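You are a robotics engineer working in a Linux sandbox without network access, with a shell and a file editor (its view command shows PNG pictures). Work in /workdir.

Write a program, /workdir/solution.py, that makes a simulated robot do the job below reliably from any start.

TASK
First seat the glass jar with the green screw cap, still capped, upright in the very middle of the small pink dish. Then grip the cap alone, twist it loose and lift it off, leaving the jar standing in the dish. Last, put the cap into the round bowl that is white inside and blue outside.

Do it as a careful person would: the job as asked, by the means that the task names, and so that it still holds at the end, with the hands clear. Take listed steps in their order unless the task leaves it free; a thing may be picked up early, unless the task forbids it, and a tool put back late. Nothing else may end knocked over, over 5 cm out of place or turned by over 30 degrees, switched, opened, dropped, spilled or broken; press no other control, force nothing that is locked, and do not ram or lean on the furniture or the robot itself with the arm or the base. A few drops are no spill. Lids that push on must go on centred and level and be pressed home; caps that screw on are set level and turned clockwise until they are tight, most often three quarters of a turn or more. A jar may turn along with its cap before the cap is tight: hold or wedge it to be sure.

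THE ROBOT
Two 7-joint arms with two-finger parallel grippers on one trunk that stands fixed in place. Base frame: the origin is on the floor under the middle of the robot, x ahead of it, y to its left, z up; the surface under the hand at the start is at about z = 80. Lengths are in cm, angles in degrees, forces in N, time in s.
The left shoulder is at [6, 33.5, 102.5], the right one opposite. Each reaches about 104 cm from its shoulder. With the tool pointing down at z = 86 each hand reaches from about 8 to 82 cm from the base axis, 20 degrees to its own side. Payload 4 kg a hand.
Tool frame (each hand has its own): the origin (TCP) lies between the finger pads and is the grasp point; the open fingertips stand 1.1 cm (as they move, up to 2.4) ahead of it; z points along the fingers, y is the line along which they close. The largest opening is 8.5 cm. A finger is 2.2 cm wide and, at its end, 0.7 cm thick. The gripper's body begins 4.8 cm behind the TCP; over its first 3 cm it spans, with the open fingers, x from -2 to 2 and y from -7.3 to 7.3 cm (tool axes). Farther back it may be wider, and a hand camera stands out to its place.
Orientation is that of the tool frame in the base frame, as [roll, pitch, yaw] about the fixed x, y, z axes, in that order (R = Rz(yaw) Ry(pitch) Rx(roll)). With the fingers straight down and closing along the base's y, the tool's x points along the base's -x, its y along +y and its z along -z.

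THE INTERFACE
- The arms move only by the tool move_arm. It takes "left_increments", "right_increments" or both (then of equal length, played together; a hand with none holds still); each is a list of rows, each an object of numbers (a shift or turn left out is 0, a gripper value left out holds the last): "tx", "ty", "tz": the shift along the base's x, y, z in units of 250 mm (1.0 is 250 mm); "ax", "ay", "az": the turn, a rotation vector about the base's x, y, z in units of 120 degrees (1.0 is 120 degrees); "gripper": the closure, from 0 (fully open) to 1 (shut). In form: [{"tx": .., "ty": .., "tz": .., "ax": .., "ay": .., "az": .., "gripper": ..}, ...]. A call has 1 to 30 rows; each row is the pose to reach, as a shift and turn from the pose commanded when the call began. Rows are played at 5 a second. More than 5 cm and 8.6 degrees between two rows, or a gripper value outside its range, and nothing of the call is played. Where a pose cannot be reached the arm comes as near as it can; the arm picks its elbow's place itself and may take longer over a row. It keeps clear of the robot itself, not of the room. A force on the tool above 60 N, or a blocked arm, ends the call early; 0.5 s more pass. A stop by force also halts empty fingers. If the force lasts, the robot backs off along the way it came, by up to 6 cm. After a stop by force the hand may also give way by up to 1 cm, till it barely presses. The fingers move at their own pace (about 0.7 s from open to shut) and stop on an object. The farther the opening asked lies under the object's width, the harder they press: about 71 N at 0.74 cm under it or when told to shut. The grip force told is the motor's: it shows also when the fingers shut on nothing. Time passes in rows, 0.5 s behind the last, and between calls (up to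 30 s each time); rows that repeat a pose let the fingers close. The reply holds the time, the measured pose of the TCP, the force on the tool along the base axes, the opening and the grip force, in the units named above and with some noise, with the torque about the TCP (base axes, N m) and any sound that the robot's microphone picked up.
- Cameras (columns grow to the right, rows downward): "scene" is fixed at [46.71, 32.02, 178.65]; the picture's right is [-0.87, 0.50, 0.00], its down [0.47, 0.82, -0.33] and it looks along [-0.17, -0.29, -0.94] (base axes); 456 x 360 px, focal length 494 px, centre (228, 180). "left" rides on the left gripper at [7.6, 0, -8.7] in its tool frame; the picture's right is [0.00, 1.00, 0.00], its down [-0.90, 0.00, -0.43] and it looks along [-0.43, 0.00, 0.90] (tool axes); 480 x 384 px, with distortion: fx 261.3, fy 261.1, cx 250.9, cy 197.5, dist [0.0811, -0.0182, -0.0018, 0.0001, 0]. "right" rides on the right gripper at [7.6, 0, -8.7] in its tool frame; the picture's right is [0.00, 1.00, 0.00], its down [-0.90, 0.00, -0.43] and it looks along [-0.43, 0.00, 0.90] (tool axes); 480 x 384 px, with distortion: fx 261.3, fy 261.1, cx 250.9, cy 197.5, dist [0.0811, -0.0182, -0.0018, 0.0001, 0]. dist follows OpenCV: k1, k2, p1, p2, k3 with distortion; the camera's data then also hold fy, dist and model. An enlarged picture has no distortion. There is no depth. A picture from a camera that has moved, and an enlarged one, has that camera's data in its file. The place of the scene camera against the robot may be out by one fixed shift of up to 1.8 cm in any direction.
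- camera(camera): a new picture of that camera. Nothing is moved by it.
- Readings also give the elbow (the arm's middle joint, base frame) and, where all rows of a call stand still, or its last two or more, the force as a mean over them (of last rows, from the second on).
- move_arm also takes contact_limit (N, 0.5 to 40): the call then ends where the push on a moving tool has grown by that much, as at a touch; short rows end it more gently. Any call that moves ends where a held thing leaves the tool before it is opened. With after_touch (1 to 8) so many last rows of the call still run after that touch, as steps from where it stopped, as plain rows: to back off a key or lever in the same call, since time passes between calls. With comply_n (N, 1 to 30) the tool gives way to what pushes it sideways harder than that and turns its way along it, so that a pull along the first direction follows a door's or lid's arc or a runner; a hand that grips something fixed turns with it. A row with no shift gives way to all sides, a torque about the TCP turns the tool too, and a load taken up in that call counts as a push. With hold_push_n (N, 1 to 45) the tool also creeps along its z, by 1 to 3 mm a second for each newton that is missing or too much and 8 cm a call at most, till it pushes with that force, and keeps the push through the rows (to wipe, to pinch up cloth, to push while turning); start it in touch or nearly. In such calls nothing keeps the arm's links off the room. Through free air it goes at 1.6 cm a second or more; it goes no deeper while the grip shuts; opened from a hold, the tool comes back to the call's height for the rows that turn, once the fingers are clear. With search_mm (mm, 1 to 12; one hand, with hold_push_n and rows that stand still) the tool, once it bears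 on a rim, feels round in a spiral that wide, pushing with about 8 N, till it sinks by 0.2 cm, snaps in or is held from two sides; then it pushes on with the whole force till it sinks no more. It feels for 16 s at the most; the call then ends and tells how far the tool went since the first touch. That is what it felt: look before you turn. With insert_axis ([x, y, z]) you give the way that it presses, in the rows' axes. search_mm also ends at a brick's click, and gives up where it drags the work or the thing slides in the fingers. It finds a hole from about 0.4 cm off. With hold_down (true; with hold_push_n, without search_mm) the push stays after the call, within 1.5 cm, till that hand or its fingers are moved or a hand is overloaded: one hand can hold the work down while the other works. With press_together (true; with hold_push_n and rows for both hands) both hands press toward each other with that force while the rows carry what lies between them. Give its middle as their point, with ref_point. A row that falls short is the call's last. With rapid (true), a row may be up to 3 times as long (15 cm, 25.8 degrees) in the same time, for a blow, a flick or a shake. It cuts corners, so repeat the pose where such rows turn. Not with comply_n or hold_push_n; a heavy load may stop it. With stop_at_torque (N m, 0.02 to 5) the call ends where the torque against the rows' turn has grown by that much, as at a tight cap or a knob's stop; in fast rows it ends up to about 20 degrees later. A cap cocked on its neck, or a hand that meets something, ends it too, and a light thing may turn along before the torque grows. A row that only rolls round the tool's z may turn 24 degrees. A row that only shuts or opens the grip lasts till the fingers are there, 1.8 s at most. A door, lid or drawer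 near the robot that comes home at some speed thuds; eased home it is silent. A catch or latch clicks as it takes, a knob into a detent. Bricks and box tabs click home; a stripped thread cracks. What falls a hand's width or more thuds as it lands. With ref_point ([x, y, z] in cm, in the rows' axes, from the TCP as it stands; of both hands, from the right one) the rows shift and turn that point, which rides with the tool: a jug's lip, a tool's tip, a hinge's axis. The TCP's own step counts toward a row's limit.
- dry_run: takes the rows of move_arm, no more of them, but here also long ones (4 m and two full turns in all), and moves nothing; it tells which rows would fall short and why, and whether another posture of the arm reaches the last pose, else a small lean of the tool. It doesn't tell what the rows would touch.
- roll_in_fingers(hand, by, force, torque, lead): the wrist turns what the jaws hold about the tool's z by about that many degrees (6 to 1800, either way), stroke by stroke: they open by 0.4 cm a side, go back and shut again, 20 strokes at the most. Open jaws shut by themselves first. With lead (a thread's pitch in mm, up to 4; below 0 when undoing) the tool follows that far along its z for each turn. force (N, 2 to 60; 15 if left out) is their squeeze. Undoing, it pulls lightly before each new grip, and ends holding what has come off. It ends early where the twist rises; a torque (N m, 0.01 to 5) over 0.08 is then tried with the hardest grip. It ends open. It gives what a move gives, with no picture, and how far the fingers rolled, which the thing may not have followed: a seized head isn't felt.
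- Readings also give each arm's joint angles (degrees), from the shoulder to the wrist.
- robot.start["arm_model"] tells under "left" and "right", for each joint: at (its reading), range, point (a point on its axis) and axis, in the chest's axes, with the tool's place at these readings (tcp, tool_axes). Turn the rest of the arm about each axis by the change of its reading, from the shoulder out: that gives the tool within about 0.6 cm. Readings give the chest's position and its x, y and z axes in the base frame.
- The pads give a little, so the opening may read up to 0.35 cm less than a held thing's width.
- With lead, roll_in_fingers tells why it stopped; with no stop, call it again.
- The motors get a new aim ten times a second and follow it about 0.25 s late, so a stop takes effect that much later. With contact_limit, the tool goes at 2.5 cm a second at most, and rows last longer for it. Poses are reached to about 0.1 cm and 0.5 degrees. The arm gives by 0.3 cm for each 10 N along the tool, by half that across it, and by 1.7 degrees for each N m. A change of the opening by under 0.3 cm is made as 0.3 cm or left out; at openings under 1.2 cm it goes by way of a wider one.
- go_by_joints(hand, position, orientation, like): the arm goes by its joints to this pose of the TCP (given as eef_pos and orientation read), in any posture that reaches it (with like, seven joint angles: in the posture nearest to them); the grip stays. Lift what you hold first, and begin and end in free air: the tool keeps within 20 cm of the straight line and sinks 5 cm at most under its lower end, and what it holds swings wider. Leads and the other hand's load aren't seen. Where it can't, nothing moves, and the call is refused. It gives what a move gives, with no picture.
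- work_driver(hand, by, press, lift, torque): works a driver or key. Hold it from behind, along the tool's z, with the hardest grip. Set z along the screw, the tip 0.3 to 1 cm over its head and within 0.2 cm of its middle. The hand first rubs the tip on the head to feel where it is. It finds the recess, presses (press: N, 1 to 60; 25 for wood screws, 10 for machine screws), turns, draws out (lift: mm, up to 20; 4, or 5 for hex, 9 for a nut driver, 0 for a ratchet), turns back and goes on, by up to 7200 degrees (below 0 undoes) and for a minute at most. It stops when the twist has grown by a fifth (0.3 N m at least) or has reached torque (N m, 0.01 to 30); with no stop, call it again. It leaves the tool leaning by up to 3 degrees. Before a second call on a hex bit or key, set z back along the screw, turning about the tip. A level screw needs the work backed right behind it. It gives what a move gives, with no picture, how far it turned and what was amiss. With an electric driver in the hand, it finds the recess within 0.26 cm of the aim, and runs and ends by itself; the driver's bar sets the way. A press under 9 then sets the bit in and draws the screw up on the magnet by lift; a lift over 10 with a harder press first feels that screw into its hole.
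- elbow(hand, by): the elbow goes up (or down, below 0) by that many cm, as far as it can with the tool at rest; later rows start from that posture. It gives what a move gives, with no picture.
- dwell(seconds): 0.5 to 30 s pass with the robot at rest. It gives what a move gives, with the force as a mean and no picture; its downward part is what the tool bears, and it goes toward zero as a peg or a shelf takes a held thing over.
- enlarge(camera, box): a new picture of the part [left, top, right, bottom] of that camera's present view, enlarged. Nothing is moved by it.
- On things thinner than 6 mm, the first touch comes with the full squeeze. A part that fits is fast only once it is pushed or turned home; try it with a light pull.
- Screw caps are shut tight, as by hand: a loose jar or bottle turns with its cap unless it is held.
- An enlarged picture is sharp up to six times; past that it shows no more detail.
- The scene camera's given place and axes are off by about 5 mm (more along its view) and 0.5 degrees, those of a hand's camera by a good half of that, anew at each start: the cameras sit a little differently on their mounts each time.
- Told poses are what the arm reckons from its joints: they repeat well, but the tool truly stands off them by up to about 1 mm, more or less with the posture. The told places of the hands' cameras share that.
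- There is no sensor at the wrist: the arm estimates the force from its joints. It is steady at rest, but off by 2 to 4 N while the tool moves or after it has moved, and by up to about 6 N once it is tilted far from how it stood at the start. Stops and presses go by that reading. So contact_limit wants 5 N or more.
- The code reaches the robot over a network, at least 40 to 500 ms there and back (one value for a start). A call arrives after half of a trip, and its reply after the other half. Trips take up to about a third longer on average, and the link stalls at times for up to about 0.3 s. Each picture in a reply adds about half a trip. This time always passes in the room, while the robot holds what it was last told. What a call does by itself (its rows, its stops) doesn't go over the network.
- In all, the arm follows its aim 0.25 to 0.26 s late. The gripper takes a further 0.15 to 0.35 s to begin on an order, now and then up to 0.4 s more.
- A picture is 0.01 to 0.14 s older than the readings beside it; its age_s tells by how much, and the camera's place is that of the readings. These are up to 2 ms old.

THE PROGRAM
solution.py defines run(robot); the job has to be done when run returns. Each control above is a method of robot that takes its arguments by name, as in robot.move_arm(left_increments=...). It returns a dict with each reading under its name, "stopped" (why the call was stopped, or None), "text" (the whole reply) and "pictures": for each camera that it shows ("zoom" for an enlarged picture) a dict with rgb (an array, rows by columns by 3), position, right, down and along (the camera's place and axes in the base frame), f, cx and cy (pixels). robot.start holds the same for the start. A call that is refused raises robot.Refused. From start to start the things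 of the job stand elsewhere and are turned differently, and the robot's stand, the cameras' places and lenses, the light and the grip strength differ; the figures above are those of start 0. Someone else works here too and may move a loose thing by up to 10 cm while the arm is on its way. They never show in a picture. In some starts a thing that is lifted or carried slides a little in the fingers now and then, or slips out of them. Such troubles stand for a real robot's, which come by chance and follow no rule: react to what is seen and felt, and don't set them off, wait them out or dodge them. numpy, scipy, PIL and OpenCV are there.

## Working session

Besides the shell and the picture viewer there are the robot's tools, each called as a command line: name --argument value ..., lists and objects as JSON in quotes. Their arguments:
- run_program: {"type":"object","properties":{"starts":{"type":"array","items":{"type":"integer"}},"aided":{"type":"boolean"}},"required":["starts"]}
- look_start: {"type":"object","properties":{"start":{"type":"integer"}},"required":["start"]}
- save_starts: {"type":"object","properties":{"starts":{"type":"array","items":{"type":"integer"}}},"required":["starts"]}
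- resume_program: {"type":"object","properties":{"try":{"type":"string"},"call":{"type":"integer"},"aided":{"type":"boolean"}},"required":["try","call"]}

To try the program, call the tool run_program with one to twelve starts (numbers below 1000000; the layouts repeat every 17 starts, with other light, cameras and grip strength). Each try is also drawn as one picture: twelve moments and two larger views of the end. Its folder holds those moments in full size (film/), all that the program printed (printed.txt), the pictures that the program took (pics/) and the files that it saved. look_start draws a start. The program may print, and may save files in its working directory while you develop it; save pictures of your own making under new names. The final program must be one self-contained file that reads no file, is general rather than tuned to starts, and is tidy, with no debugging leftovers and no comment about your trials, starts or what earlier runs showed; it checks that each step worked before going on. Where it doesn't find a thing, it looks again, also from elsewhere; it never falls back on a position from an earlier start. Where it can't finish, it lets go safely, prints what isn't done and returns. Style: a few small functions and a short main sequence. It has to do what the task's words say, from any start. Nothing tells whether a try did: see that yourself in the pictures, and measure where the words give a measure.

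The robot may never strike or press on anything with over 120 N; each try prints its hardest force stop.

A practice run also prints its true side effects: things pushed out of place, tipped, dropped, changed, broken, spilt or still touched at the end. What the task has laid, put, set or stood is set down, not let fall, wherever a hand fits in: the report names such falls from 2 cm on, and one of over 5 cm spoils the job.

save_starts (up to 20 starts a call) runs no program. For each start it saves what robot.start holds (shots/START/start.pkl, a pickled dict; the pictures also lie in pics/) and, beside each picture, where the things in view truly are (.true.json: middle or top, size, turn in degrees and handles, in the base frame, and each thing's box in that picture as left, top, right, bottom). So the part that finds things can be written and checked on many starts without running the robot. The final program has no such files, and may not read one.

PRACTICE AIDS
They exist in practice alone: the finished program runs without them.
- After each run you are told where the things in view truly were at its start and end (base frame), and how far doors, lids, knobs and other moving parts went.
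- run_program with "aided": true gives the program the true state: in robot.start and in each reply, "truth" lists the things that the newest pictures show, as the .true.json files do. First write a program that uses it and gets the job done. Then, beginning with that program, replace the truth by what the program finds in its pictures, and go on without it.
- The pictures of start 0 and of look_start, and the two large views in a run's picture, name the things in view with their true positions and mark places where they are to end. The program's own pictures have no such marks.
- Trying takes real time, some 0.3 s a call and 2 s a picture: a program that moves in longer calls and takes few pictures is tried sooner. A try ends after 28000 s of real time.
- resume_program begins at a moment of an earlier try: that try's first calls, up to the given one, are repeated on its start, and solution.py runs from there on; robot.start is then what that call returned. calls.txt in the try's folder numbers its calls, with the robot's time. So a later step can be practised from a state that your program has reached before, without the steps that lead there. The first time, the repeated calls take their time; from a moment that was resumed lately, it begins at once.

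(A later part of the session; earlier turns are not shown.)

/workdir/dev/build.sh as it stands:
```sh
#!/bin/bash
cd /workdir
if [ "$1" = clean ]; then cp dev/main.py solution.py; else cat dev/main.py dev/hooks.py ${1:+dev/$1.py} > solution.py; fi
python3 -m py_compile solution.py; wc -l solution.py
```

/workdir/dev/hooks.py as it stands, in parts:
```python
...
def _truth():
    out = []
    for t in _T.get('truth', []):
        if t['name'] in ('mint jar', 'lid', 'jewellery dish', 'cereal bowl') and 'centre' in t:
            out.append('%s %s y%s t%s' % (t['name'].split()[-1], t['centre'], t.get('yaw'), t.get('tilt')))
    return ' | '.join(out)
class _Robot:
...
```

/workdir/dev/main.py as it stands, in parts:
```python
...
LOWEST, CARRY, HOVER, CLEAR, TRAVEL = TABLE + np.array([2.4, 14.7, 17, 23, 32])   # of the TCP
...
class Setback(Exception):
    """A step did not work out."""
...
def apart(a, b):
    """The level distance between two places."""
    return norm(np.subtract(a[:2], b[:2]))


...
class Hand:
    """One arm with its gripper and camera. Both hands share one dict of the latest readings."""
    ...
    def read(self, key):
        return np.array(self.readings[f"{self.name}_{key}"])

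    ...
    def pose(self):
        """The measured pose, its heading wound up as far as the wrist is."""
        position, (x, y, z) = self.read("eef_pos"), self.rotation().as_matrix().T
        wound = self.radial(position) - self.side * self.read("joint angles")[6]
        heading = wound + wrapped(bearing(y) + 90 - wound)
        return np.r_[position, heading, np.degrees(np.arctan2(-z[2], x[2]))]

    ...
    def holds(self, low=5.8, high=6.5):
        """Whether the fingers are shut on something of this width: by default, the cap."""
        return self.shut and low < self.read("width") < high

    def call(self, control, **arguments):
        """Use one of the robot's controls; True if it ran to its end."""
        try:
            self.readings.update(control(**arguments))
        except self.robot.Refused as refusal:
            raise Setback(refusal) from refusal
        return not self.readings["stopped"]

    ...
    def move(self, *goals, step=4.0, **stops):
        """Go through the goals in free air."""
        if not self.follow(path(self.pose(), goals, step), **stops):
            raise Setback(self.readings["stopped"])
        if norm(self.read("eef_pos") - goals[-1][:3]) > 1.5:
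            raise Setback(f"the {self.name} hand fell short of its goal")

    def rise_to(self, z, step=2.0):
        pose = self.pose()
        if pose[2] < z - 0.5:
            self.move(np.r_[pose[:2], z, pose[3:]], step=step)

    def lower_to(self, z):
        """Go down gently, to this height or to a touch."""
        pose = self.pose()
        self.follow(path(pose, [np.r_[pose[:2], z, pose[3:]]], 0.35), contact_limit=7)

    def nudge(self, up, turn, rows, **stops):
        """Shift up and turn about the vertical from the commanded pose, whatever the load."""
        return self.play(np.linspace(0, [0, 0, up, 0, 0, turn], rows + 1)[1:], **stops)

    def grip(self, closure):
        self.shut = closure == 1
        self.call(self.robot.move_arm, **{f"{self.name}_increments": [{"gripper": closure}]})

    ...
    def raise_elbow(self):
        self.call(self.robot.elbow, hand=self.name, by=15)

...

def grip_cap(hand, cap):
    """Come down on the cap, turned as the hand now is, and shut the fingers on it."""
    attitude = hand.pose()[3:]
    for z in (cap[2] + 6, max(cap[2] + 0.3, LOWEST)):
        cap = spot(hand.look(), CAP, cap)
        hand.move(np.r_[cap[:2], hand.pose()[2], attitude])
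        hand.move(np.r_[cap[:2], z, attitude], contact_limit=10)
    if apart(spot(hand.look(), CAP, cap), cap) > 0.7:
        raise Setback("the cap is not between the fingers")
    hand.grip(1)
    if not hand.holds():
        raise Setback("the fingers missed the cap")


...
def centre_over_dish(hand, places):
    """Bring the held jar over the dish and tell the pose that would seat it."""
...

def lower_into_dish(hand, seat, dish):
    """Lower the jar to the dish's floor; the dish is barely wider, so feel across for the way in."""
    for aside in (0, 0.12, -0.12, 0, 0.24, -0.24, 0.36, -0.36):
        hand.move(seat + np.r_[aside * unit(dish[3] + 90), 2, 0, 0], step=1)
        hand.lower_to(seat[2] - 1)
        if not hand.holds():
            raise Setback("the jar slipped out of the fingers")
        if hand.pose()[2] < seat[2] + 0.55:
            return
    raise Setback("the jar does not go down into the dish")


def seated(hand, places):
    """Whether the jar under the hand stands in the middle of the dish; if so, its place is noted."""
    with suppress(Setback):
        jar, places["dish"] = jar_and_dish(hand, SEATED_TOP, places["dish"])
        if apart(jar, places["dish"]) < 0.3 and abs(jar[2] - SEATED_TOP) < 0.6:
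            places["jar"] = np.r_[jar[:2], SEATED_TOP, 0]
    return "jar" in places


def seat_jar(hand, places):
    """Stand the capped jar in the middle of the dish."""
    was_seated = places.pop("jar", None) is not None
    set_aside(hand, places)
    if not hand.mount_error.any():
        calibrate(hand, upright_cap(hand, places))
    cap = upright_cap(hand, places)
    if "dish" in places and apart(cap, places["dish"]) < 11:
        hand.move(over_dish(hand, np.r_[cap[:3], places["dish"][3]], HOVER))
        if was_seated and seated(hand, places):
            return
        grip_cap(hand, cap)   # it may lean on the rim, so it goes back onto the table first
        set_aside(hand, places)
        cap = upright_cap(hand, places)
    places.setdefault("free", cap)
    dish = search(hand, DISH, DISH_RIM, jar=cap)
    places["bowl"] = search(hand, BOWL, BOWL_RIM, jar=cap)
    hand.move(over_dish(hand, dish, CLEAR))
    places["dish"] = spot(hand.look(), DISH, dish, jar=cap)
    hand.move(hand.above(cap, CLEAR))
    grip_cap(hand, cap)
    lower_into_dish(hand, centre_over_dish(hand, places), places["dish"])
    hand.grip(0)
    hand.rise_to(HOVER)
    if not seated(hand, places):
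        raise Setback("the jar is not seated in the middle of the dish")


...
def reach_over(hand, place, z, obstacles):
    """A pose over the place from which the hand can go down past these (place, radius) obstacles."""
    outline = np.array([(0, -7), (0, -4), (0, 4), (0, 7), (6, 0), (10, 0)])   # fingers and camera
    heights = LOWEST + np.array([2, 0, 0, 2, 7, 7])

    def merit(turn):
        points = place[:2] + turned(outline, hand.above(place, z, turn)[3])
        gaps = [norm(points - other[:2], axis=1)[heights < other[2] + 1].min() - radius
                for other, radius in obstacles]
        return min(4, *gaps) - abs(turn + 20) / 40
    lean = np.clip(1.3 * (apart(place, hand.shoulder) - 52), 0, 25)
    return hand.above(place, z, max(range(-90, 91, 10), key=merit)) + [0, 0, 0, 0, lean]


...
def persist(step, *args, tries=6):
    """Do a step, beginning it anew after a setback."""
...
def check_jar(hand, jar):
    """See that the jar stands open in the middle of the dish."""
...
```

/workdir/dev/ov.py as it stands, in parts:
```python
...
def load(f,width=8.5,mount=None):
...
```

resume_program --try "026_start1006" --call 44 --aided true

```text
start 1006: the program ran to its end; ended at 125 s after 18 calls; force stops 0; side effects: mint jar/cap is still touched; picture: runs/030_start1006/film.png
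truly, at the start (base frame, cm): mint jar middle [44.8, 13.7, 85.4], turned 43.0 degrees; jewellery dish top [26.2, 22.1, 80.3], turned -172.0 degrees; lid middle [44.8, 13.7, 90.4], turned 43.0 degrees; cereal bowl top [50.4, -10.0, 80.8], turned 180.0 degrees; calculator eight key middle [38.7, 39.7, 82.4], slid to -0.0 (shut 0.0, open 0.2); calculator seven key middle [38.7, 43.1, 82.4], slid to -0.0 (shut 0.0, open 0.2); calculator nine key middle [38.7, 36.3, 82.4], slid to -0.0 (shut 0.0, open 0.2); calculator divide key middle [38.7, 32.9, 82.4], slid to -0.0 (shut 0.0, open 0.2); calculator five key middle [35.5, 39.7, 82.4], slid to -0.0 (shut 0.0, open 0.2); calculator four key middle [35.5, 43.1, 82.4], slid to -0.0 (shut 0.0, open 0.2); calculator six key middle [35.5, 36.3, 82.4], slid to -0.0 (shut 0.0, open 0.2); calculator middle [37.0, 38.0, 81.1], turned -90.0 degrees; calculator times key middle [35.5, 32.9, 82.4], slid to -0.0 (shut 0.0, open 0.2); calculator two key middle [32.3, 39.7, 82.4], slid to -0.0 (shut 0.0, open 0.2); calculator one key middle [32.3, 43.1, 82.4], slid to -0.0 (shut 0.0, open 0.2); calculator three key middle [32.3, 36.3, 82.4], slid to -0.0 (shut 0.0, open 0.2)
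truly, at the end (base frame, cm): mint jar middle [26.6, 22.7, 85.8], turned 54.0 degrees; lid middle [26.6, 22.7, 90.8], turned 54.0 degrees; cereal bowl top [50.4, -10.0, 80.8], turned 180.0 degrees; jewellery dish middle [26.2, 22.5, 80.9], turned -177.0 degrees; calculator plus key middle [29.1, 32.9, 82.4], slid to -0.0 (shut 0.0, open 0.2); calculator minus key middle [32.3, 32.9, 82.4], slid to -0.0 (shut 0.0, open 0.2); calculator times key middle [35.5, 32.9, 82.4], slid to -0.0 (shut 0.0, open 0.2); calculator equals key middle [29.1, 36.3, 82.4], slid to -0.0 (shut 0.0, open 0.2); calculator three key middle [32.3, 36.3, 82.4], slid to -0.0 (shut 0.0, open 0.2); calculator divide key middle [38.7, 32.9, 82.4], slid to -0.0 (shut 0.0, open 0.2); calculator six key middle [35.5, 36.3, 82.4], slid to -0.0 (shut 0.0, open 0.2); calculator zero key middle [29.1, 39.7, 82.4], slid to -0.0 (shut 0.0, open 0.2); calculator two key middle [32.3, 39.7, 82.4], slid to -0.0 (shut 0.0, open 0.2); calculator nine key middle [38.7, 36.3, 82.4], slid to -0.0 (shut 0.0, open 0.2); calculator middle [37.0, 38.0, 81.1], turned -90.0 degrees; calculator five key middle [35.5, 39.7, 82.4], slid to -0.0 (shut 0.0, open 0.2)
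truly, parts that move: calculator eight key slides from 0 (shut) to 2 (open) mm: -0 at the start, -0 to -0 on the way, -0 at the end; calculator seven key slides from 0 (shut) to 2 (open) mm: -0 at the start, -0 to -0 on the way, -0 at the end; calculator nine key slides from 0 (shut) to 2 (open) mm: -0 at the start, -0 to -0 on the way, -0 at the end; calculator divide key slides from 0 (shut) to 2 (open) mm: -0 at the start, -0 to -0 on the way, -0 at the end; calculator five key slides from 0 (shut) to 2 (open) mm: -0 at the start, -0 to -0 on the way, -0 at the end; calculator four key slides from 0 (shut) to 2 (open) mm: -0 at the start, -0 to -0 on the way, -0 at the end; calculator six key slides from 0 (shut) to 2 (open) mm: -0 at the start, -0 to -0 on the way, -0 at the end; calculator times key slides from 0 (shut) to 2 (open) mm: -0 at the start, -0 to -0 on the way, -0 at the end
before 0 [  26.46   21.99   92.81 -172.     90.  ] jar [26.4, 21.9, 86.8] y51.0 t1 | lid [26.4, 22.0, 91.8] y51.0 t1 | dish [26.2, 22.1, 80.9] y-173.0 t0
['t: 83.3', 'the left tool went since the first touch: [0.03, 0.08, -0.99]', 'stopped in row 3 (left hand): it sank and bears again, or is held from two sides; the commanded pose is now the measured one'] stopped in row 3 (left hand): it sank and bears again, or is held from two sides; the commanded pose is now the measured one 4.099999999999994
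after [  26.5    22.11   91.82 -172.11   89.6 ] [-0.5  0.  -3.2] jar [26.4, 22.1, 85.8] y51.0 t0 | lid [26.5, 22.1, 90.8] y51.0 t0 | dish [26.2, 22.1, 80.9] y-172.0 t0
before 0.3 [  26.31   22.36   91.86 -172.1    89.8 ] jar [26.3, 22.3, 85.8] y51.0 t1 | lid [26.3, 22.4, 90.8] y51.0 t1 | dish [26.2, 22.2, 80.9] y-172.0 t0
['t: 105.3', 'the left tool went since the first touch: [0.26, 0.49, 0.02]'] None 17.799999999999997
after [  26.63   22.83   91.87 -171.9    89.5 ] [-3.   2.1  4.4] jar [26.6, 22.7, 85.8] y52.0 t1 | lid [26.6, 22.8, 90.8] y52.0 t1 | dish [26.2, 22.5, 80.9] y-176.0 t0
before -0.4 [  26.44   21.75   92.87 -171.9    90.6 ] jar [26.5, 21.6, 86.9] y52.0 t2 | lid [26.4, 21.7, 91.9] y52.0 t2 | dish [26.3, 21.9, 80.9] y-177.0 t0
['t: 114.5', 'the left tool went since the first touch: [0.07, 0.17, -1.01]', 'stopped in row 3 (left hand): it sank and bears again, or is held from two sides; the commanded pose is now the measured one'] stopped in row 3 (left hand): it sank and bears again, or is held from two sides; the commanded pose is now the measured one 5.900000000000006
after [  26.55   21.94   91.85 -171.8    89.9 ] [-1.5 -0.1 -2.2] jar [26.6, 21.9, 85.8] y53.0 t1 | lid [26.5, 21.9, 90.8] y53.0 t1 | dish [26.3, 21.7, 80.9] y-177.0 t0
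before 0.55 [  26.35   22.61   93.05 -171.8    89.8 ] jar [26.4, 22.5, 87.0] y53.0 t2 | lid [26.3, 22.6, 92.0] y53.0 t2 | dish [26.3, 21.9, 80.9] y-177.0 t0
['t: 124.7', 'the left tool went since the first touch: [0.22, 0.12, -1.18]', 'stopped in row 3 (left hand): it sank and bears again, or is held from two sides; the commanded pose is now the measured one'] stopped in row 3 (left hand): it sank and bears again, or is held from two sides; the commanded pose is now the measured one 6.799999999999997
after [  26.57   22.71   91.86 -171.31   89.5 ] [-2.   0.2 -2.8] jar [26.6, 22.7, 85.8] y54.0 t1 | lid [26.6, 22.7, 90.8] y54.0 t1 | dish [26.2, 22.5, 80.9] y-177.0 t0
```

```bash
cd /workdir; dev/build.sh clean
```

```text
783 solution.py
```

```bash
cd /workdir; python3 - <<'E'
p='dev/main.py'; s=open(p).read()
i=s.index("def lower_into_dish"); j=s.index("def seated(")
s=s[:i]+'''def lower_into_dish(hand, seat):
    """Lower the jar to the dish's floor; the dish is barely wider, so on its rim feel for the way in."""
    hand.move(seat + [0, 0, 2, 0, 0], step=1)
    hand.lower_to(seat[2] - 1)
    if hand.holds() and hand.pose()[2] > seat[2] + 0.55:
        hand.nudge(0, 0, 3, hold_push_n=8, search_mm=5)
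    if not hand.holds():
        raise Setback("the jar slipped out of the fingers")
    if hand.pose()[2] > seat[2] + 0.55:
        raise Setback("the jar does not go down into the dish")


'''+s[j:]
a='lower_into_dish(hand, centre_over_dish(hand, places), places["dish"])'
assert a in s
s=s.replace(a,'lower_into_dish(hand, centre_over_dish(hand, places))')
open(p,'w').write(s)
E
grep -n "mount" runs/025_start2/log.txt runs/025_start16/log.txt; grep -n -A3 "PUT_CAP_IN_BOWL" runs/025_start16/log.txt | cut -c1-150
cat > dev/stage6.py <<'E'

def run(robot):
    robot = _Robot(robot); readings = dict(robot.start)
    name = 'left' if readings['left_width'] < 7 else 'right'
    hand = Hand(robot, name, readings); hand.shut = True
    hand.mount_error = np.array([0, 0, 0, 0, 0, 0.0])
    robot.camera(camera='scene')
    robot.camera(camera=name)
    if name == 'left': places = dict(jar=np.array([44.2, 21.8, 91.5, 0]), bowl=np.array([60.6, -12.2, 86.8, 0]), free=np.array([39.6, 5.2, 91.1, 0]))
    else: places = dict(jar=np.array([38.9, 12.6, 91.5, 0]), bowl=np.array([59.3, -7.4, 86.8, 0]), free=np.array([31, -10.1, 91.1, 0]))
    d = apart(places['jar'], places['bowl']); u = (places['bowl'] - places['jar'])[:2] / d
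    try:
        for s in SPOTS:
            s = s if s >= 0 else d + s
            hand.raise_elbow()
            hand.move(reach_over(hand, places['jar'][:2] + u * s, CARRY + 1, [(places['jar'], 3.6)]), step=3)
            hand.grip(0); hand.shut = True
            hand.call(robot.dwell, seconds=2)
            robot.camera(camera='scene'); robot.camera(camera=name)
            print('DROP at', round(s, 1), _truth())
            if not persist(fetch_cap, hand, places, tries=2): print('in bowl'); return
            print('fetched', hand.holds(), hand.pose())
        persist(put_cap_in_bowl, hand, places, tries=2)
        check_jar(hand, places['jar'])
    except Exception: print(_tb.format_exc()[-300:])
SPOTS = [0, 19, 12, 6, -8]
E
dev/build.sh stage6
```

```text
runs/025_start2/log.txt:34:     mount [-0.27  0.06 -0.2 ] [ 0.08 -0.21 -0.01]
runs/025_start16/log.txt:34:     mount [ 0.19  0.13 -0.5 ] [-0.24 -0.11  0.15]
178:PUT_CAP_IN_BOWL right
179-CENTRE_OVER_BOWL right
180-  #120 elbo r 0 t 231.6 [38.95, 12.68, 95.78] [-179.7, 0.0, 100.0] F [-1.5, -0.1, -0.2] Tz 0.02 w 6.12 q [55, 38, 2, 68, -1, 74, 47] e [22, -12, 1
181-  #121 move r 19 t 236.1 [58.75, -7.32, 94.73] [180.0, 8.9, 159.9] F [-1.5, 0.1, 0.9] Tz -0.07 w 6.12 q [25, 38, -9, 71, 14, 66, 123] e [30, -23, 
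861 solution.py
```

resume_program --try "025_start2" --call 98 --aided true

```text
start 2: the program ran to its end; ended at 292 s after 69 calls; force stops 0; side effects: mint jar/cap was dropped, not set down; picture: runs/031_start2/film.png
truly, at the start (base frame, cm): mint jar middle [39.6, 5.2, 85.4], turned 11.0 degrees; jewellery dish top [44.1, 21.9, 80.3], turned -17.0 degrees; lid middle [39.6, 5.2, 90.4], turned 11.0 degrees; cereal bowl top [60.6, -12.2, 80.8], turned 107.0 degrees; jewellery dish middle [44.1, 21.9, 80.9], turned -17.0 degrees; calculator minus key middle [42.3, 32.9, 82.4], slid to -0.0 (shut 0.0, open 0.2); calculator plus key middle [39.1, 32.9, 82.4], slid to -0.0 (shut 0.0, open 0.2); arcade game left button middle [43.5, -32.0, 88.2], slid to -0.0 (shut 0.0, open 0.3); calculator times key middle [45.5, 32.9, 82.4], slid to -0.0 (shut 0.0, open 0.2); calculator divide key middle [48.7, 32.9, 82.4], slid to -0.0 (shut 0.0, open 0.2); calculator three key middle [42.3, 36.3, 82.4], slid to -0.0 (shut 0.0, open 0.2); calculator equals key middle [39.1, 36.3, 82.4], slid to -0.0 (shut 0.0, open 0.2); cereal bowl middle [60.6, -12.2, 83.4], turned 107.0 degrees; calculator six key middle [45.5, 36.3, 82.4], slid to -0.0 (shut 0.0, open 0.2); calculator nine key middle [48.7, 36.3, 82.4], slid to -0.0 (shut 0.0, open 0.2); calculator two key middle [42.3, 39.7, 82.4], slid to -0.0 (shut 0.0, open 0.2)
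truly, at the end (base frame, cm): mint jar middle [45.3, 19.4, 85.8], turned 17.0 degrees; jewellery dish top [44.6, 19.7, 80.3], turned -12.0 degrees; lid middle [49.6, 11.6, 80.7], turned -146.0 degrees; cereal bowl top [60.6, -12.2, 80.8], turned 107.0 degrees; jewellery dish middle [44.6, 19.7, 80.9], turned -12.0 degrees; calculator plus key middle [39.1, 32.9, 82.4], slid to -0.0 (shut 0.0, open 0.2); cereal bowl middle [60.6, -12.2, 83.4], turned 107.0 degrees; arcade game right button middle [43.5, -36.5, 88.2], slid to -0.0 (shut 0.0, open 0.3); arcade game left button middle [43.5, -32.0, 88.2], slid to -0.0 (shut 0.0, open 0.3); calculator middle [47.0, 38.0, 81.1], turned -90.0 degrees; arcade game start button middle [43.5, -44.0, 88.2], slid to -0.0 (shut 0.0, open 0.3); arcade game fire button middle [43.5, -51.5, 88.2], slid to -0.0 (shut 0.0, open 0.3); arcade game middle [52.5, -42.0, 101.3], turned -90.0 degrees; arcade game switch middle [37.0, -52.0, 83.7], turned to -0.0 degrees (shut 0.0, open 50.0); calculator seven key middle [48.7, 43.1, 82.4], slid to -0.0 (shut 0.0, open 0.2); calculator four key middle [45.5, 43.1, 82.4], slid to -0.0 (shut 0.0, open 0.2)
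truly, parts that move: calculator minus key slides from 0 (shut) to 2 (open) mm: -0 at the start, -0 to -0 on the way, -0 at the end; calculator plus key slides from 0 (shut) to 2 (open) mm: -0 at the start, -0 to -0 on the way, -0 at the end; arcade game left button slides from 0 (shut) to 3 (open) mm: -0 at the start, -0 to -0 on the way, -0 at the end; calculator times key slides from 0 (shut) to 2 (open) mm: -0 at the start, -0 to -0 on the way, -0 at the end; calculator divide key slides from 0 (shut) to 2 (open) mm: -0 at the start, -0 to -0 on the way, -0 at the end; calculator three key slides from 0 (shut) to 2 (open) mm: -0 at the start, -0 to -0 on the way, -0 at the end; calculator equals key slides from 0 (shut) to 2 (open) mm: -0 at the start, -0 to -0 on the way, -0 at the end; calculator six key slides from 0 (shut) to 2 (open) mm: -0 at the start, -0 to -0 on the way, -0 at the end
DROP at 0 jar [44.3, 21.8, 85.8] y13.0 t0 | lid [44.3, 21.8, 91.1] y-135.0 t0 | dish [44.1, 21.9, 80.9] y-17.0 t0
fetched True [  43.84   21.67   95.59 -177.2    89.9 ]
DROP at 19 jar [45.3, 21.2, 85.8] y15.0 t0 | lid [53.3, 4.5, 80.7] y-148.0 t0 | bowl [60.6, -12.2, 83.4] y107.0 t0 | dish [44.7, 21.5, 80.9] y-17.0 t0
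fetched True [  52.83    4.52   95.75 -191.59   93.7 ]
DROP at 12 jar [45.3, 21.2, 85.8] y15.0 t0 | lid [49.2, 11.3, 80.7] y-143.0 t0 | dish [44.7, 21.5, 80.9] y-17.0 t0 | bowl [60.6, -12.2, 83.4] y107.0 t0
Trying again: the fingers missed the cap
.py", line 296, in rise_to
    self.move(np.r_[pose[:2], z, pose[3:]], step=step)
    ~~~~~~~~~^^^^^^^^^^^^^^^^^^^^^^^^^^^^^^^^^^^^^^^^^
  File "solution.py", line 291, in move
    raise Setback(f"the {self.name} hand fell short of its goal")
<run_path>.Setback: the left hand fell short of its goal
```

```bash
cd /workdir; dev/build.sh clean; python3 dev/sum.py 031
```

```text
783 solution.py
031_start2 calls 69 t 292.1 low [] | none: cap@SEARCH bowl@SEARCH bowl@SEARCH bowl@SEARCH
      #49 GRIP_CAP  ['heard: thud']
      #67 F[1.2, -1.9, 24.1] GRIP_CAP
      #67 !! grip_cap the fingers missed the cap
      #69 !! fetch_cap the left hand fell short of its goal
```

```bash
cd /workdir; cut -c1-210 runs/031_start2/log.txt | sed 's/ Tz [-0-9.]*//; s/ e \[[^]]*\]//; s/| bowl[^|]*//' | awk 'NR<=32 || NR>=72'
```

```text
  #1 cam scene TRUE jar [44.3, 21.8, 85.8] y13.0 t0 | lid [44.3, 21.8, 94.7] y-95.0 t0 | dish [44.1, 21.9, 80.9] y-17.0 t0
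  #2 cam left TRUE jar [44.3, 21.8, 85.8] y13.0 t0 | lid [44.3, 21.8, 94.6] y-95.0 t0 | dish [44.1, 21.9, 80.9] y-17.0 t0
  #3 elbo l 0 t 204.6 [44.22, 21.78, 95.86] [179.8, 0.2, -136.0] F [1.5, -0.5, -0.3] w 6.13 q [20, 17, 5, 103, -2, 60, 121]  
  #4 move l 8 t 206.9 [44.2, 21.84, 95.78] [-179.9, 0.0, -177.2] F [0.6, -1.1, -0.1] w 6.13 q [13, 18, -4, 103, 1, 60, 160]  
  #5 move l 1 t 208.3 [44.22, 21.85, 95.67] [-179.9, 0.0, -177.1] F [0.9, -1.0, -0.1] w 8.51 q [13, 18, -4, 103, 1, 60, 160]  
  #6 dwel r 0 t 211.0 [25.58, -37.69, 116.0] [-179.8, 0.3, -12.0] F [-0.8, -0.6, -0.1] w 8.51 q [28, -19, 26, 99, 8, 98, -14]  
  #7 cam scene TRUE jar [44.3, 21.8, 85.8] y13.0 t0 | lid [44.3, 21.8, 91.1] y-135.0 t0 | dish [44.1, 21.9, 80.9] y-17.0 t0
  #8 cam left TRUE jar [44.3, 21.8, 85.8] y13.0 t0 | lid [44.3, 21.8, 91.1] y-135.0 t0 | dish [44.1, 21.9, 80.9] y-17.0 t0
FETCH_CAP left
  #9 move l 1 t 212.7 [44.22, 21.85, 95.67] [-179.9, 0.0, -177.1] F [0.9, -1.1, -0.2] w 7.25 q [13, 18, -4, 103, 1, 60, 160]  
  #10 move l 4 t 214.3 [44.19, 21.85, 103.08] [-179.9, 0.0, -177.1] F [0.2, -0.2, -0.5] w 7.25 q [12, 14, -5, 94, 1, 73, 160]  
  #11 move l 1 t 215.6 [44.19, 21.84, 103.07] [-179.9, 0.0, -177.1] F [0.0, -0.3, -0.6] w 8.51 q [12, 14, -5, 94, 1, 73, 160]  
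SEARCH left cap 81.5 91.5
  #12 cam left TRUE jar [44.3, 21.8, 85.8] y13.0 t0 | lid [44.3, 21.8, 91.1] y-135.0 t0 | dish [44.1, 21.9, 80.9] y-17.0 t0
     find cap 81.5 -> None
     find cap 91.5 -> [43.93 21.73 91.5  -0.  ]
SEARCH left bowl 86.8
  #13 cam left TRUE jar [44.3, 21.8, 85.8] y13.0 t0 | lid [44.3, 21.8, 91.1] y-135.0 t0 | dish [44.1, 21.9, 80.9] y-17.0 t0
     find bowl 86.8 -> None
  #14 cam scene TRUE jar [44.3, 21.8, 85.8] y13.0 t0 | lid [44.3, 21.8, 91.1] y-135.0 t0 | dish [44.1, 21.9, 80.9] y-17.0 t0
     find bowl 86.8 -> [ 61.31 -12.38  86.8   -0.  ]
  #15 move l 1 t 217.3 [43.95, 21.7, 103.0] [-179.9, 0.0, -177.2] F [0.7, 0.1, -0.1] w 8.51 q [12, 13, -5, 94, 1, 72, 160]  
GRIP_CAP left [43.93 21.73 91.5  -0.  ]
  #16 cam left TRUE jar [44.3, 21.8, 85.8] y13.0 t0 | lid [44.3, 21.8, 91.1] y-135.0 t0 | dish [44.1, 21.9, 80.9] y-17.0 t0
     find cap 91.5 -> [43.92 21.71 91.5  -0.  ]
  #17 move l 1 t 218.4 [43.96, 21.71, 102.99] [-179.9, 0.0, -177.1] F [0.7, 0.0, -0.1] w 8.51 q [12, 13, -5, 94, 1, 72, 160]  
  #18 move l 2 t 221.3 [43.85, 21.69, 97.46] [179.6, 0.1, -177.1] F [1.2, 0.0, 0.9] w 8.51 q [15, 16, -3, 101, 1, 63, 159]  
  #19 cam left TRUE jar [44.3, 21.8, 85.8] y13.0 t0 | lid [44.3, 21.8, 91.1] y-135.0 t0 | dish [44.1, 21.9, 80.9] y-17.0 t0
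     find cap 91.5 -> [43.97 21.71 91.5  -0.  ]
  #20 move l 1 t 222.4 [44.02, 21.73, 97.46] [-179.9, -0.1, -177.6] F [0.7, -0.4, 0.6] w 8.51 q [14, 16, -3, 101, 1, 63, 160]  
  #21 move l 2 t 225.3 [43.95, 21.75, 91.85] [-179.9, -0.1, -177.2] F [0.8, -0.1, 1.2] w 8.51 q [14, 21, -3, 107, 1, 53, 160]  
  #22 cam left TRUE jar [44.3, 21.8, 85.8] y13.0 t0 | lid [44.3, 21.8, 91.1] y-135.0 t0 | dish [44.1, 21.9, 80.9] y-17.0 t0
  #51 cam scene TRUE jar [45.3, 21.2, 85.8] y15.0 t0 | lid [49.2, 11.3, 80.7] y-143.0 t0 | dish [44.7, 21.5, 80.9] y-17.0 t0 
  #52 cam left TRUE jar [45.3, 21.2, 85.8] y15.0 t0 | lid [49.2, 11.3, 80.7] y-143.0 t0 | dish [44.7, 21.5, 80.9] y-17.0 t0 
FETCH_CAP left
  #53 move l 1 t 268.0 [49.37, 10.99, 95.73] [-179.6, -0.2, 172.3] F [1.1, -0.3, -0.2] w 7.25 q [22, 29, -8, 86, 4, 66, 158]  
  #54 move l 4 t 269.5 [49.4, 11.02, 102.98] [-180.0, 0.0, 172.3] F [1.0, 0.0, 0.1] w 7.25 q [23, 26, -7, 77, 3, 78, 159]  
  #55 move l 1 t 270.8 [49.41, 11.01, 102.98] [-180.0, 0.0, 172.3] F [0.9, 0.0, 0.2] w 8.51 q [23, 26, -7, 77, 3, 78, 159]  
SEARCH left cap 81.5 91.5
  #56 cam left TRUE jar [45.3, 21.2, 85.8] y15.0 t0 | lid [49.2, 11.3, 80.7] y-143.0 t0 | dish [44.7, 21.5, 80.9] y-17.0 t0 
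     find cap 81.5 -> [48.85 11.33 81.5   0.  ]
SEARCH left bowl 86.8
  #57 cam left TRUE jar [45.3, 21.2, 85.8] y15.0 t0 | lid [49.2, 11.3, 80.7] y-143.0 t0 | dish [44.7, 21.5, 80.9] y-17.0 t0 
     find bowl 86.8 -> None
  #58 cam scene TRUE jar [45.3, 21.2, 85.8] y15.0 t0 | lid [49.2, 11.3, 80.7] y-143.0 t0 | dish [44.7, 21.5, 80.9] y-17.0 t0 
     find bowl 86.8 -> [ 61.31 -12.38  86.8   -0.  ]
  #59 move l 1 t 272.6 [48.84, 11.34, 102.96] [180.0, 0.1, 172.8] F [2.5, -1.5, 0.2] w 8.51 q [22, 25, -7, 78, 3, 77, 158]  
GRIP_CAP left [48.85 11.33 81.5   0.  ]
  #60 cam left TRUE jar [45.3, 21.2, 85.8] y15.0 t0 | lid [49.2, 11.3, 80.7] y-143.0 t0 | dish [44.7, 21.5, 80.9] y-17.0 t0 
     find cap 81.5 -> [48.86 11.32 81.5   0.  ]
  #61 move l 1 t 273.7 [48.84, 11.34, 102.94] [180.0, 0.0, 172.8] F [2.5, -1.5, 0.1] w 8.51 q [22, 25, -7, 78, 3, 77, 158]  
  #62 move l 4 t 280.5 [48.86, 11.24, 87.49] [180.0, 0.0, 172.8] F [1.8, 0.2, -0.3] w 8.51 q [23, 34, -6, 94, 4, 53, 157]  
  #63 cam left TRUE jar [45.3, 21.2, 85.8] y15.0 t0 | lid [49.2, 11.3, 80.7] y-143.0 t0 | dish [44.7, 21.5, 80.9] y-17.0 t0 
     find cap 81.5 -> [48.82 11.32 81.5   0.  ]
  #64 move l 1 t 281.6 [48.82, 11.37, 87.54] [180.0, 0.0, 172.8] F [1.1, -0.7, -0.1] w 8.51 q [23, 34, -6, 94, 4, 52, 157]  
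  #65 move l 2 t 284.4 [48.86, 11.35, 82.74] [179.5, 0.0, 172.8] F [-0.2, 0.9, 7.7] w 8.57 q [23, 38, -6, 97, 6, 46, 155]  
  #66 cam left TRUE jar [45.3, 21.2, 85.8] y15.0 t0 | lid [49.2, 11.3, 80.7] y-143.0 t0 | dish [44.7, 21.5, 80.9] y-17.0 t0 
     find cap 81.5 -> [48.81 11.32 81.5   0.  ]
  #67 move l 1 t 286.5 [49.25, 10.94, 83.81] [-179.6, 1.0, 172.7] F [1.2, -1.9, 24.1] w 0.0 q [23, 37, -6, 96, 5, 46, 156]  
!! SETBACK in grip_cap the fingers missed the cap
!! SETBACK in fetch_cap the fingers missed the cap
FETCH_CAP left
  #68 move l 1 t 288.7 [49.24, 10.94, 83.77] [-179.6, 0.9, 172.6] F [0.1, -0.2, -0.1] w 7.25 q [23, 37, -7, 96, 6, 46, 156]  
  #69 move l 10 t 292.1 [48.84, 11.3, 101.55] [179.5, 0.2, 172.6] F [1.4, 0.1, 0.0] w 7.25 q [22, 25, -8, 80, 4, 75, 157]  
!! SETBACK in fetch_cap the left hand fell short of its goal
```

View /workdir/runs/031_start2/film.png

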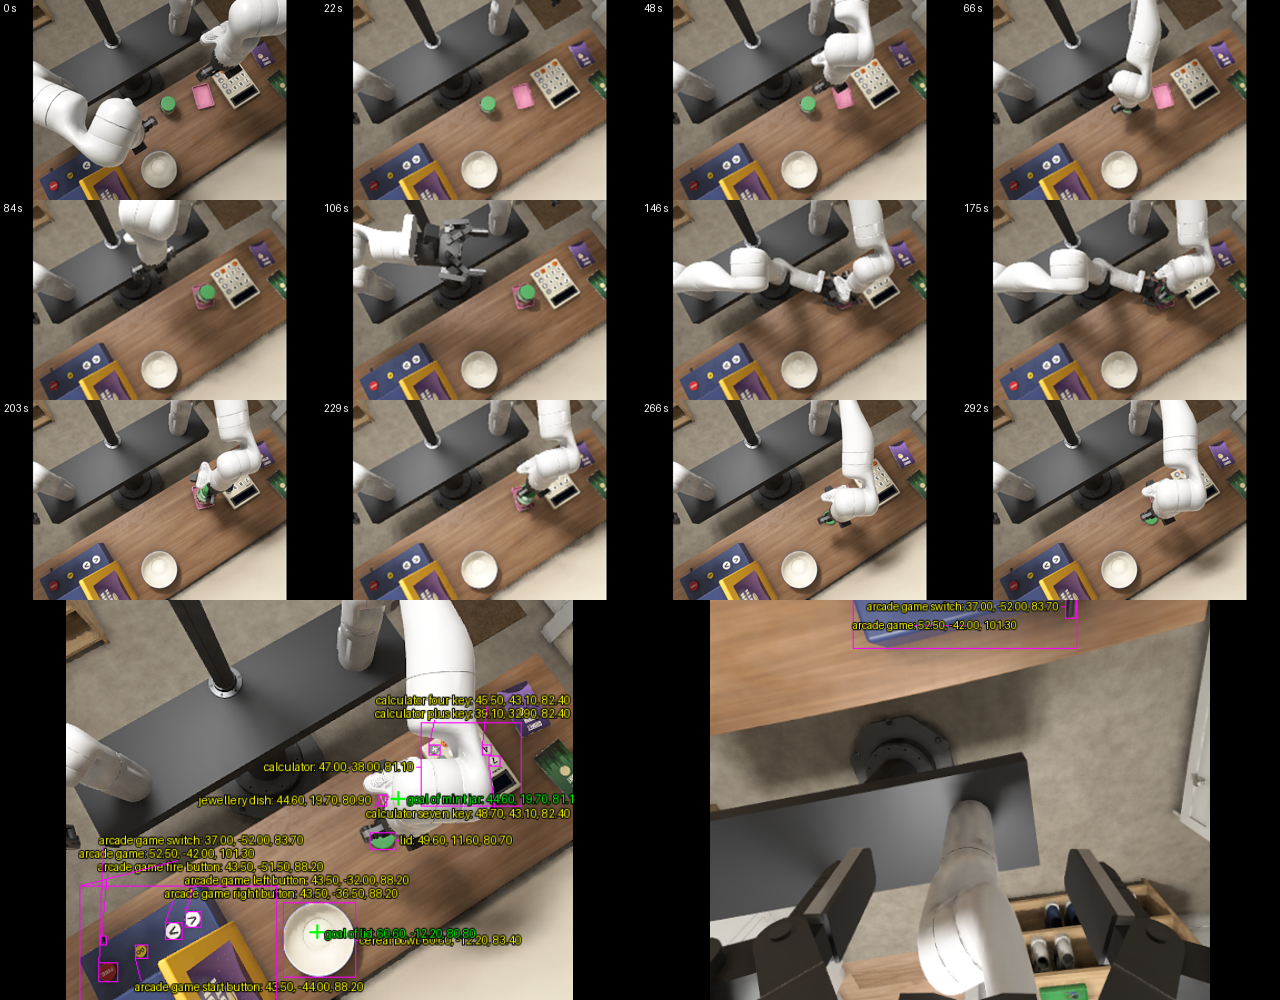

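```bash
cd /workdir; cut -c1-210 runs/031_start2/log.txt | sed 's/ Tz [-0-9.]*//; s/ q \[.*e \[[^]]*\]//; s/| bowl[^|]*//' | awk 'NR>32 && NR<=42'; sed -n '/^UNSCREW/,/^RELEASE_JAR/p' runs/025_start2/log.txt | tail -12 | sed 's/ q \[.*e \[[^]]*\]//' | cut -c1-160;  ls runs/031_start2/pics | grep png | tr '\n' ' '
```

```text
     find cap 91.5 -> [43.96 21.75 91.5  -0.  ]
  #23 move l 1 t 227.5 [43.93, 21.76, 91.85] [180.0, -0.2, -177.2] F [0.5, -0.1, 1.2] w 6.13  
  #24 move l 2 t 229.4 [43.84, 21.67, 95.59] [180.0, -0.1, -177.2] F [1.2, -0.2, 0.0] w 6.13  
  #25 elbo l 0 t 230.3 [43.85, 21.68, 95.6] [-179.9, -0.1, -177.2] F [1.2, -0.3, 0.0] w 6.13  
  #26 move l 9 t 232.9 [52.46, 4.73, 95.74] [-179.9, 3.7, 168.4] F [0.5, 0.5, -0.1] w 6.13  
  #27 move l 1 t 234.2 [52.45, 4.75, 95.74] [-179.9, 3.7, 168.4] F [0.5, 0.5, -0.2] w 8.51  
  #28 dwel r 0 t 236.8 [25.58, -37.69, 116.01] [-179.8, 0.3, -12.0] F [0.2, -1.1, 0.2] w 8.51  
  #29 cam scene TRUE jar [45.3, 21.2, 85.8] y15.0 t0 | lid [53.3, 4.5, 80.7] y-148.0 t0 | dish [44.7, 21.5, 80.9] y-17.0 t0
  #30 cam left TRUE jar [45.3, 21.2, 85.8] y15.0 t0 | lid [53.3, 4.5, 80.7] y-148.0 t0 | dish [44.7, 21.5, 80.9] y-17.0 t0
FETCH_CAP left
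  #82 move l 1 t 165.8 [44.19, 21.82, 92.07] [-179.8, 0.0, -171.9] F [1.2, 1.1, -0.9] Tz 0.05 w 6.08  
  #83 move l 9 t 168.2 [44.23, 21.77, 92.15] [-179.9, 0.0, -99.7] F [1.4, -1.3, 1.3] Tz 0.0 w 6.08  
  #84 move l 3 t 169.5 [44.2, 21.8, 92.43] [-179.9, 0.0, -99.8] F [2.5, -1.2, -8.7] Tz 0.12 w 6.08  
  #85 move l 2 t 170.5 [44.2, 21.76, 92.13] [-179.9, -0.1, -99.8] F [1.4, -0.9, -1.7] Tz 0.13 w 6.08  
  #86 move l 1 t 171.8 [44.2, 21.77, 92.14] [-179.9, -0.1, -99.8] F [0.8, -0.5, -0.4] Tz 0.09 w 7.64  
  #87 move l 9 t 175.1 [44.19, 21.79, 92.25] [179.8, 0.3, -172.0] F [0.8, -0.2, -1.0] Tz 0.14 w 7.64  
  #88 move l 1 t 177.1 [44.2, 21.78, 92.28] [179.9, 0.3, -172.0] F [0.8, 0.1, -0.9] Tz 0.15 w 6.13  
  #89 move l 9 t 179.5 [44.24, 21.78, 92.34] [179.6, 0.2, -99.6] F [0.0, -0.5, 2.7] Tz 0.19 w 6.13  
  #90 move l 3 t 180.8 [44.21, 21.78, 92.87] [179.7, 0.2, -99.9] F [0.8, 0.5, -0.5] Tz 0.12 w 6.13  
  #91 move l 8 t 183.2 [44.2, 21.77, 95.88] [179.7, 0.2, -99.9] F [1.0, -0.3, -1.8] Tz 0.04 w 6.13  
  #92 move l 6 t 185.1 [44.24, 21.77, 95.88] [179.8, 0.2, -136.1] F [0.5, 0.5, -1.1] Tz -0.03 w 6.13  
RELEASE_JAR right [44.16 21.79 91.5   0.  ]
125_scene.png 126_left.png 131_scene.png 132_left.png 136_left.png 137_left.png 138_scene.png 140_left.png 143_left.png 146_left.png 154_scene.png 155_left.png 159_left.png 160_left.png 161_scene.png 163_left.png 166_left.png 170_left.png 177_scene.png 178_left.png 182_left.png 183_left.png 184_scene.png 186_left.png 189_left.png 192_left.png 
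```

```bash
cd /workdir; sed -n '119,126p' runs/031_start2/calls.txt | tr '\n' ';'; cat > dev/stage5.py <<'E'

def run(robot):
    robot = _Robot(robot); readings = dict(robot.start); hand = Hand(robot, 'left', readings); hand.shut = True
    def show(): robot.camera(camera='left'); print(hand.pose(), hand.read('force'), _truth().split('| bowl')[0])
    show()
    for k in range(5):
        hand.nudge(0.75, 0, 2); show()
    for k in range(3):
        hand.move(hand.pose() + [1, -2, 0, 0, 0]); show()
E
dev/build.sh stage5
```

```text
119 225.3 s move_arm;120 225.5 s camera;121 227.5 s move_arm;122 229.4 s move_arm;123 230.3 s elbow;124 232.9 s move_arm;125 234.2 s move_arm;126 236.8 s dwell;844 solution.py
```

resume_program --try "031_start2" --call 121 --aided true

```text
start 2: the program ran to its end; ended at 238 s after 17 calls; force stops 0; side effects: mint jar/cap is still touched; picture: runs/032_start2/film.png
truly, at the start (base frame, cm): mint jar middle [39.6, 5.2, 85.4], turned 11.0 degrees; jewellery dish top [44.1, 21.9, 80.3], turned -17.0 degrees; lid middle [39.6, 5.2, 90.4], turned 11.0 degrees; cereal bowl top [60.6, -12.2, 80.8], turned 107.0 degrees; jewellery dish middle [44.1, 21.9, 80.9], turned -17.0 degrees; calculator minus key middle [42.3, 32.9, 82.4], slid to -0.0 (shut 0.0, open 0.2); calculator plus key middle [39.1, 32.9, 82.4], slid to -0.0 (shut 0.0, open 0.2); arcade game left button middle [43.5, -32.0, 88.2], slid to -0.0 (shut 0.0, open 0.3); calculator times key middle [45.5, 32.9, 82.4], slid to -0.0 (shut 0.0, open 0.2); calculator divide key middle [48.7, 32.9, 82.4], slid to -0.0 (shut 0.0, open 0.2); calculator three key middle [42.3, 36.3, 82.4], slid to -0.0 (shut 0.0, open 0.2); calculator equals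 key middle [39.1, 36.3, 82.4], slid to -0.0 (shut 0.0, open 0.2); cereal bowl middle [60.6, -12.2, 83.4], turned 107.0 degrees; calculator six key middle [45.5, 36.3, 82.4], slid to -0.0 (shut 0.0, open 0.2); calculator nine key middle [48.7, 36.3, 82.4], slid to -0.0 (shut 0.0, open 0.2); calculator two key middle [42.3, 39.7, 82.4], slid to -0.0 (shut 0.0, open 0.2)
truly, at the end (base frame, cm): mint jar middle [44.2, 21.8, 85.8], turned 13.0 degrees; lid middle [47.2, 15.8, 94.9], turned -135.0 degrees; cereal bowl top [60.6, -12.2, 80.8], turned 107.0 degrees; jewellery dish middle [44.1, 21.9, 80.9], turned -17.0 degrees; calculator times key middle [45.5, 32.9, 82.4], slid to -0.0 (shut 0.0, open 0.2); calculator divide key middle [48.7, 32.9, 82.4], slid to -0.0 (shut 0.0, open 0.2); calculator minus key middle [42.3, 32.9, 82.4], slid to -0.0 (shut 0.0, open 0.2); calculator plus key middle [39.1, 32.9, 82.4], slid to -0.0 (shut 0.0, open 0.2); calculator six key middle [45.5, 36.3, 82.4], slid to -0.0 (shut 0.0, open 0.2); calculator nine key middle [48.7, 36.3, 82.4], slid to -0.0 (shut 0.0, open 0.2); calculator middle [47.0, 38.0, 81.1], turned -90.0 degrees; calculator zero key middle [39.1, 39.7, 82.4], slid to -0.0 (shut 0.0, open 0.2); arcade game right button middle [43.5, -36.5, 88.2], slid to -0.0 (shut 0.0, open 0.3); arcade game left button middle [43.5, -32.0, 88.2], slid to -0.0 (shut 0.0, open 0.3); cereal bowl middle [60.6, -12.2, 83.4], turned 107.0 degrees; arcade game start button middle [43.5, -44.0, 88.2], slid to -0.0 (shut 0.0, open 0.3)
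truly, parts that move: calculator minus key slides from 0 (shut) to 2 (open) mm: -0 at the start, -0 to -0 on the way, -0 at the end; calculator plus key slides from 0 (shut) to 2 (open) mm: -0 at the start, -0 to -0 on the way, -0 at the end; arcade game left button slides from 0 (shut) to 3 (open) mm: -0 at the start, -0 to -0 on the way, -0 at the end; calculator times key slides from 0 (shut) to 2 (open) mm: -0 at the start, -0 to -0 on the way, -0 at the end; calculator divide key slides from 0 (shut) to 2 (open) mm: -0 at the start, -0 to -0 on the way, -0 at the end; calculator three key slides from 0 (shut) to 2 (open) mm: -0 at the start, -0 to -0 on the way, -0 at the end; calculator equals key slides from 0 (shut) to 2 (open) mm: -0 at the start, -0 to -0 on the way, -0 at the end; calculator six key slides from 0 (shut) to 2 (open) mm: -0 at the start, -0 to -0 on the way, -0 at the end
[  43.92   21.76   91.83 -177.2    89.8 ] [ 0.5 -0.1  1.2] jar [44.3, 21.8, 85.8] y13.0 t0 | lid [44.3, 21.8, 91.1] y-135.0 t0 | dish [44.1, 21.9, 80.9] y-17.0 t0
[  43.95   21.73   92.61 -177.1    89.9 ] [0.5 0.  0.4] jar [44.2, 21.8, 85.8] y13.0 t0 | lid [44.3, 21.8, 91.8] y-135.0 t0 | dish [44.1, 21.9, 80.9] y-17.0 t0
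[  43.94   21.74   93.33 -177.2    89.9 ] [ 0.4 -0.5 -0.6] jar [44.2, 21.8, 85.8] y13.0 t0 | lid [44.3, 21.8, 92.6] y-135.0 t0 | dish [44.1, 21.9, 80.9] y-17.0 t0
[  43.93   21.74   94.1  -177.2    89.9 ] [ 0.6  0.5 -1.5] jar [44.2, 21.8, 85.8] y13.0 t0 | lid [44.3, 21.8, 93.4] y-135.0 t0 | dish [44.1, 21.9, 80.9] y-17.0 t0
[  43.92   21.76   94.84 -177.2    89.9 ] [ 1.5 -0.8 -0.9] jar [44.2, 21.8, 85.8] y13.0 t0 | lid [44.3, 21.8, 94.1] y-135.0 t0 | dish [44.1, 21.9, 80.9] y-17.0 t0
[  43.97   21.75   95.61 -177.2    89.9 ] [ 0.8 -0.1 -1.5] jar [44.2, 21.8, 85.8] y13.0 t0 | lid [44.3, 21.8, 94.9] y-135.0 t0 | dish [44.1, 21.9, 80.9] y-17.0 t0
[  44.96   19.74   95.54 -177.2    89.7 ] [ 1.   0.2 -0.4] jar [44.2, 21.8, 85.8] y13.0 t0 | lid [45.3, 19.7, 94.8] y-135.0 t0 | dish [44.1, 21.9, 80.9] y-17.0 t0
[  45.88   17.69   95.55 -177.1    89.8 ] [ 1.4  0.2 -0.2] jar [44.2, 21.8, 85.8] y13.0 t0 | lid [46.2, 17.7, 94.8] y-135.0 t0 | dish [44.1, 21.9, 80.9] y-17.0 t0
[  46.92   15.73   95.6  -177.2    89.8 ] [0.1 0.1 0.1] jar [44.2, 21.8, 85.8] y13.0 t0 | lid [47.2, 15.7, 94.9] y-135.0 t0 | dish [44.1, 21.9, 80.9] y-17.0 t0
```

```bash
cd /workdir; dev/build.sh clean
```

```text
783 solution.py
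```

```bash
cd /workdir; python3 - <<'E'
p='dev/main.py'; s=open(p).read()
def rep(a,b):
    global s
    assert s.count(a)==1,(s.count(a),a); s=s.replace(a,b)
rep('''    outline = np.array([(0, -7), (0, -4), (0, 4), (0, 7), (6, 0), (10, 0)])   # fingers and camera
    heights = LOWEST + np.array([2, 0, 0, 2, 7, 7])
''','''    fingers, camera = [(0, -5), (0, 5)], [(6, 0), (10, 0)]
    outline = np.array(fingers + [(x, y) for x in (-2, 2) for y in (-7.5, 0, 7.5)] + camera)
    heights = LOWEST + np.repeat([0, 2, 7], [2, 6, 2])
''')
rep("min(4, *gaps) - abs(turn + 20) / 40","min(3, *gaps) - abs(turn + 20) / 100")
rep('''    grip_cap(hand, cap)
    hand.rise_to(CARRY + 1)
''','''    grip_cap(hand, cap)
    hand.rise_to(CARRY + 1, step=0.5)
''')
open(p,'w').write(s)
E
cd dev; python3 - <<'E'
import json,glob,numpy as np, main as N, main_v4 as O
np.set_printoptions(precision=1,suppress=True)
for k in range(17):
    T={}
    for f in glob.glob('/workdir/shots/%d/pics/*.true.json'%k):
        j=json.load(open(f)); j=j if isinstance(j,list) else j.get('things',j)
        for t in j:
            if 'centre' in t: T[t['name']]=np.array(t['centre'])
    if 'cereal bowl' not in T or 'jewellery dish' not in T: print(k,'missing',list(T)[:3]); continue
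    name='left' if k in (0,2,4,5,6,9,12,15) else 'right'
    jar=np.r_[T['jewellery dish'][:2],91.5,0]; b=T['cereal bowl']
    print(k,name,round(N.apart(jar,b)),[M.reach_over(M.Hand(None,name,{}),b,94.7,[(jar,3.6)])[3:] for M in (O,N)])
h=N.Hand(None,'left',{})
print(N.reach_over(h,np.array([48.85,11.33]),103,[(np.array([44.2,21.8,91.5]),3.6),(np.array([61,-12,86.8]),7.5)]))
E
cd ..; sed -i 's/^SPOTS = .*/SPOTS = [0, 12, 7, -9]/; s/hand.mount_error = .*/hand.mount_error = np.r_[-0.27, 0.06, -0.2, np.radians([0.08, -0.21, 0])] * (name == "left")/' dev/stage6.py; dev/build.sh stage6
```

```text
0 missing ['mint jar', 'lid', 'cereal bowl']
1 missing ['mint jar', 'lid', 'arcade game left button']
2 left 38 [array([-199.9,  115. ]), array([-199.9,  115. ])]
3 missing ['mint jar', 'lid', 'calculator divide key']
4 left 34 [array([-200. ,  100.1]), array([-200. ,  100.1])]
5 missing ['mint jar', 'lid', 'arcade game left button']
6 missing ['mint jar', 'lid', 'cereal bowl']
7 right 29 [array([160.,  90.]), array([160.,  90.])]
8 right 31 [array([160.,  90.]), array([160.,  90.])]
9 missing ['mint jar', 'lid', 'calculator times key']
10 missing ['mint jar', 'lid', 'jewellery dish']
11 missing ['mint jar', 'lid', 'calculator divide key']
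12 missing ['mint jar', 'lid', 'calculator nine key']
13 right 18 [array([160.,  90.]), array([160.,  90.])]
14 missing ['mint jar', 'lid', 'arcade game left button']
15 left 38 [array([-200. ,  102.6]), array([-200. ,  102.6])]
16 missing ['mint jar', 'lid', 'arcade game']
[  48.9   11.3  103.  -100.    90. ]
862 solution.py
```

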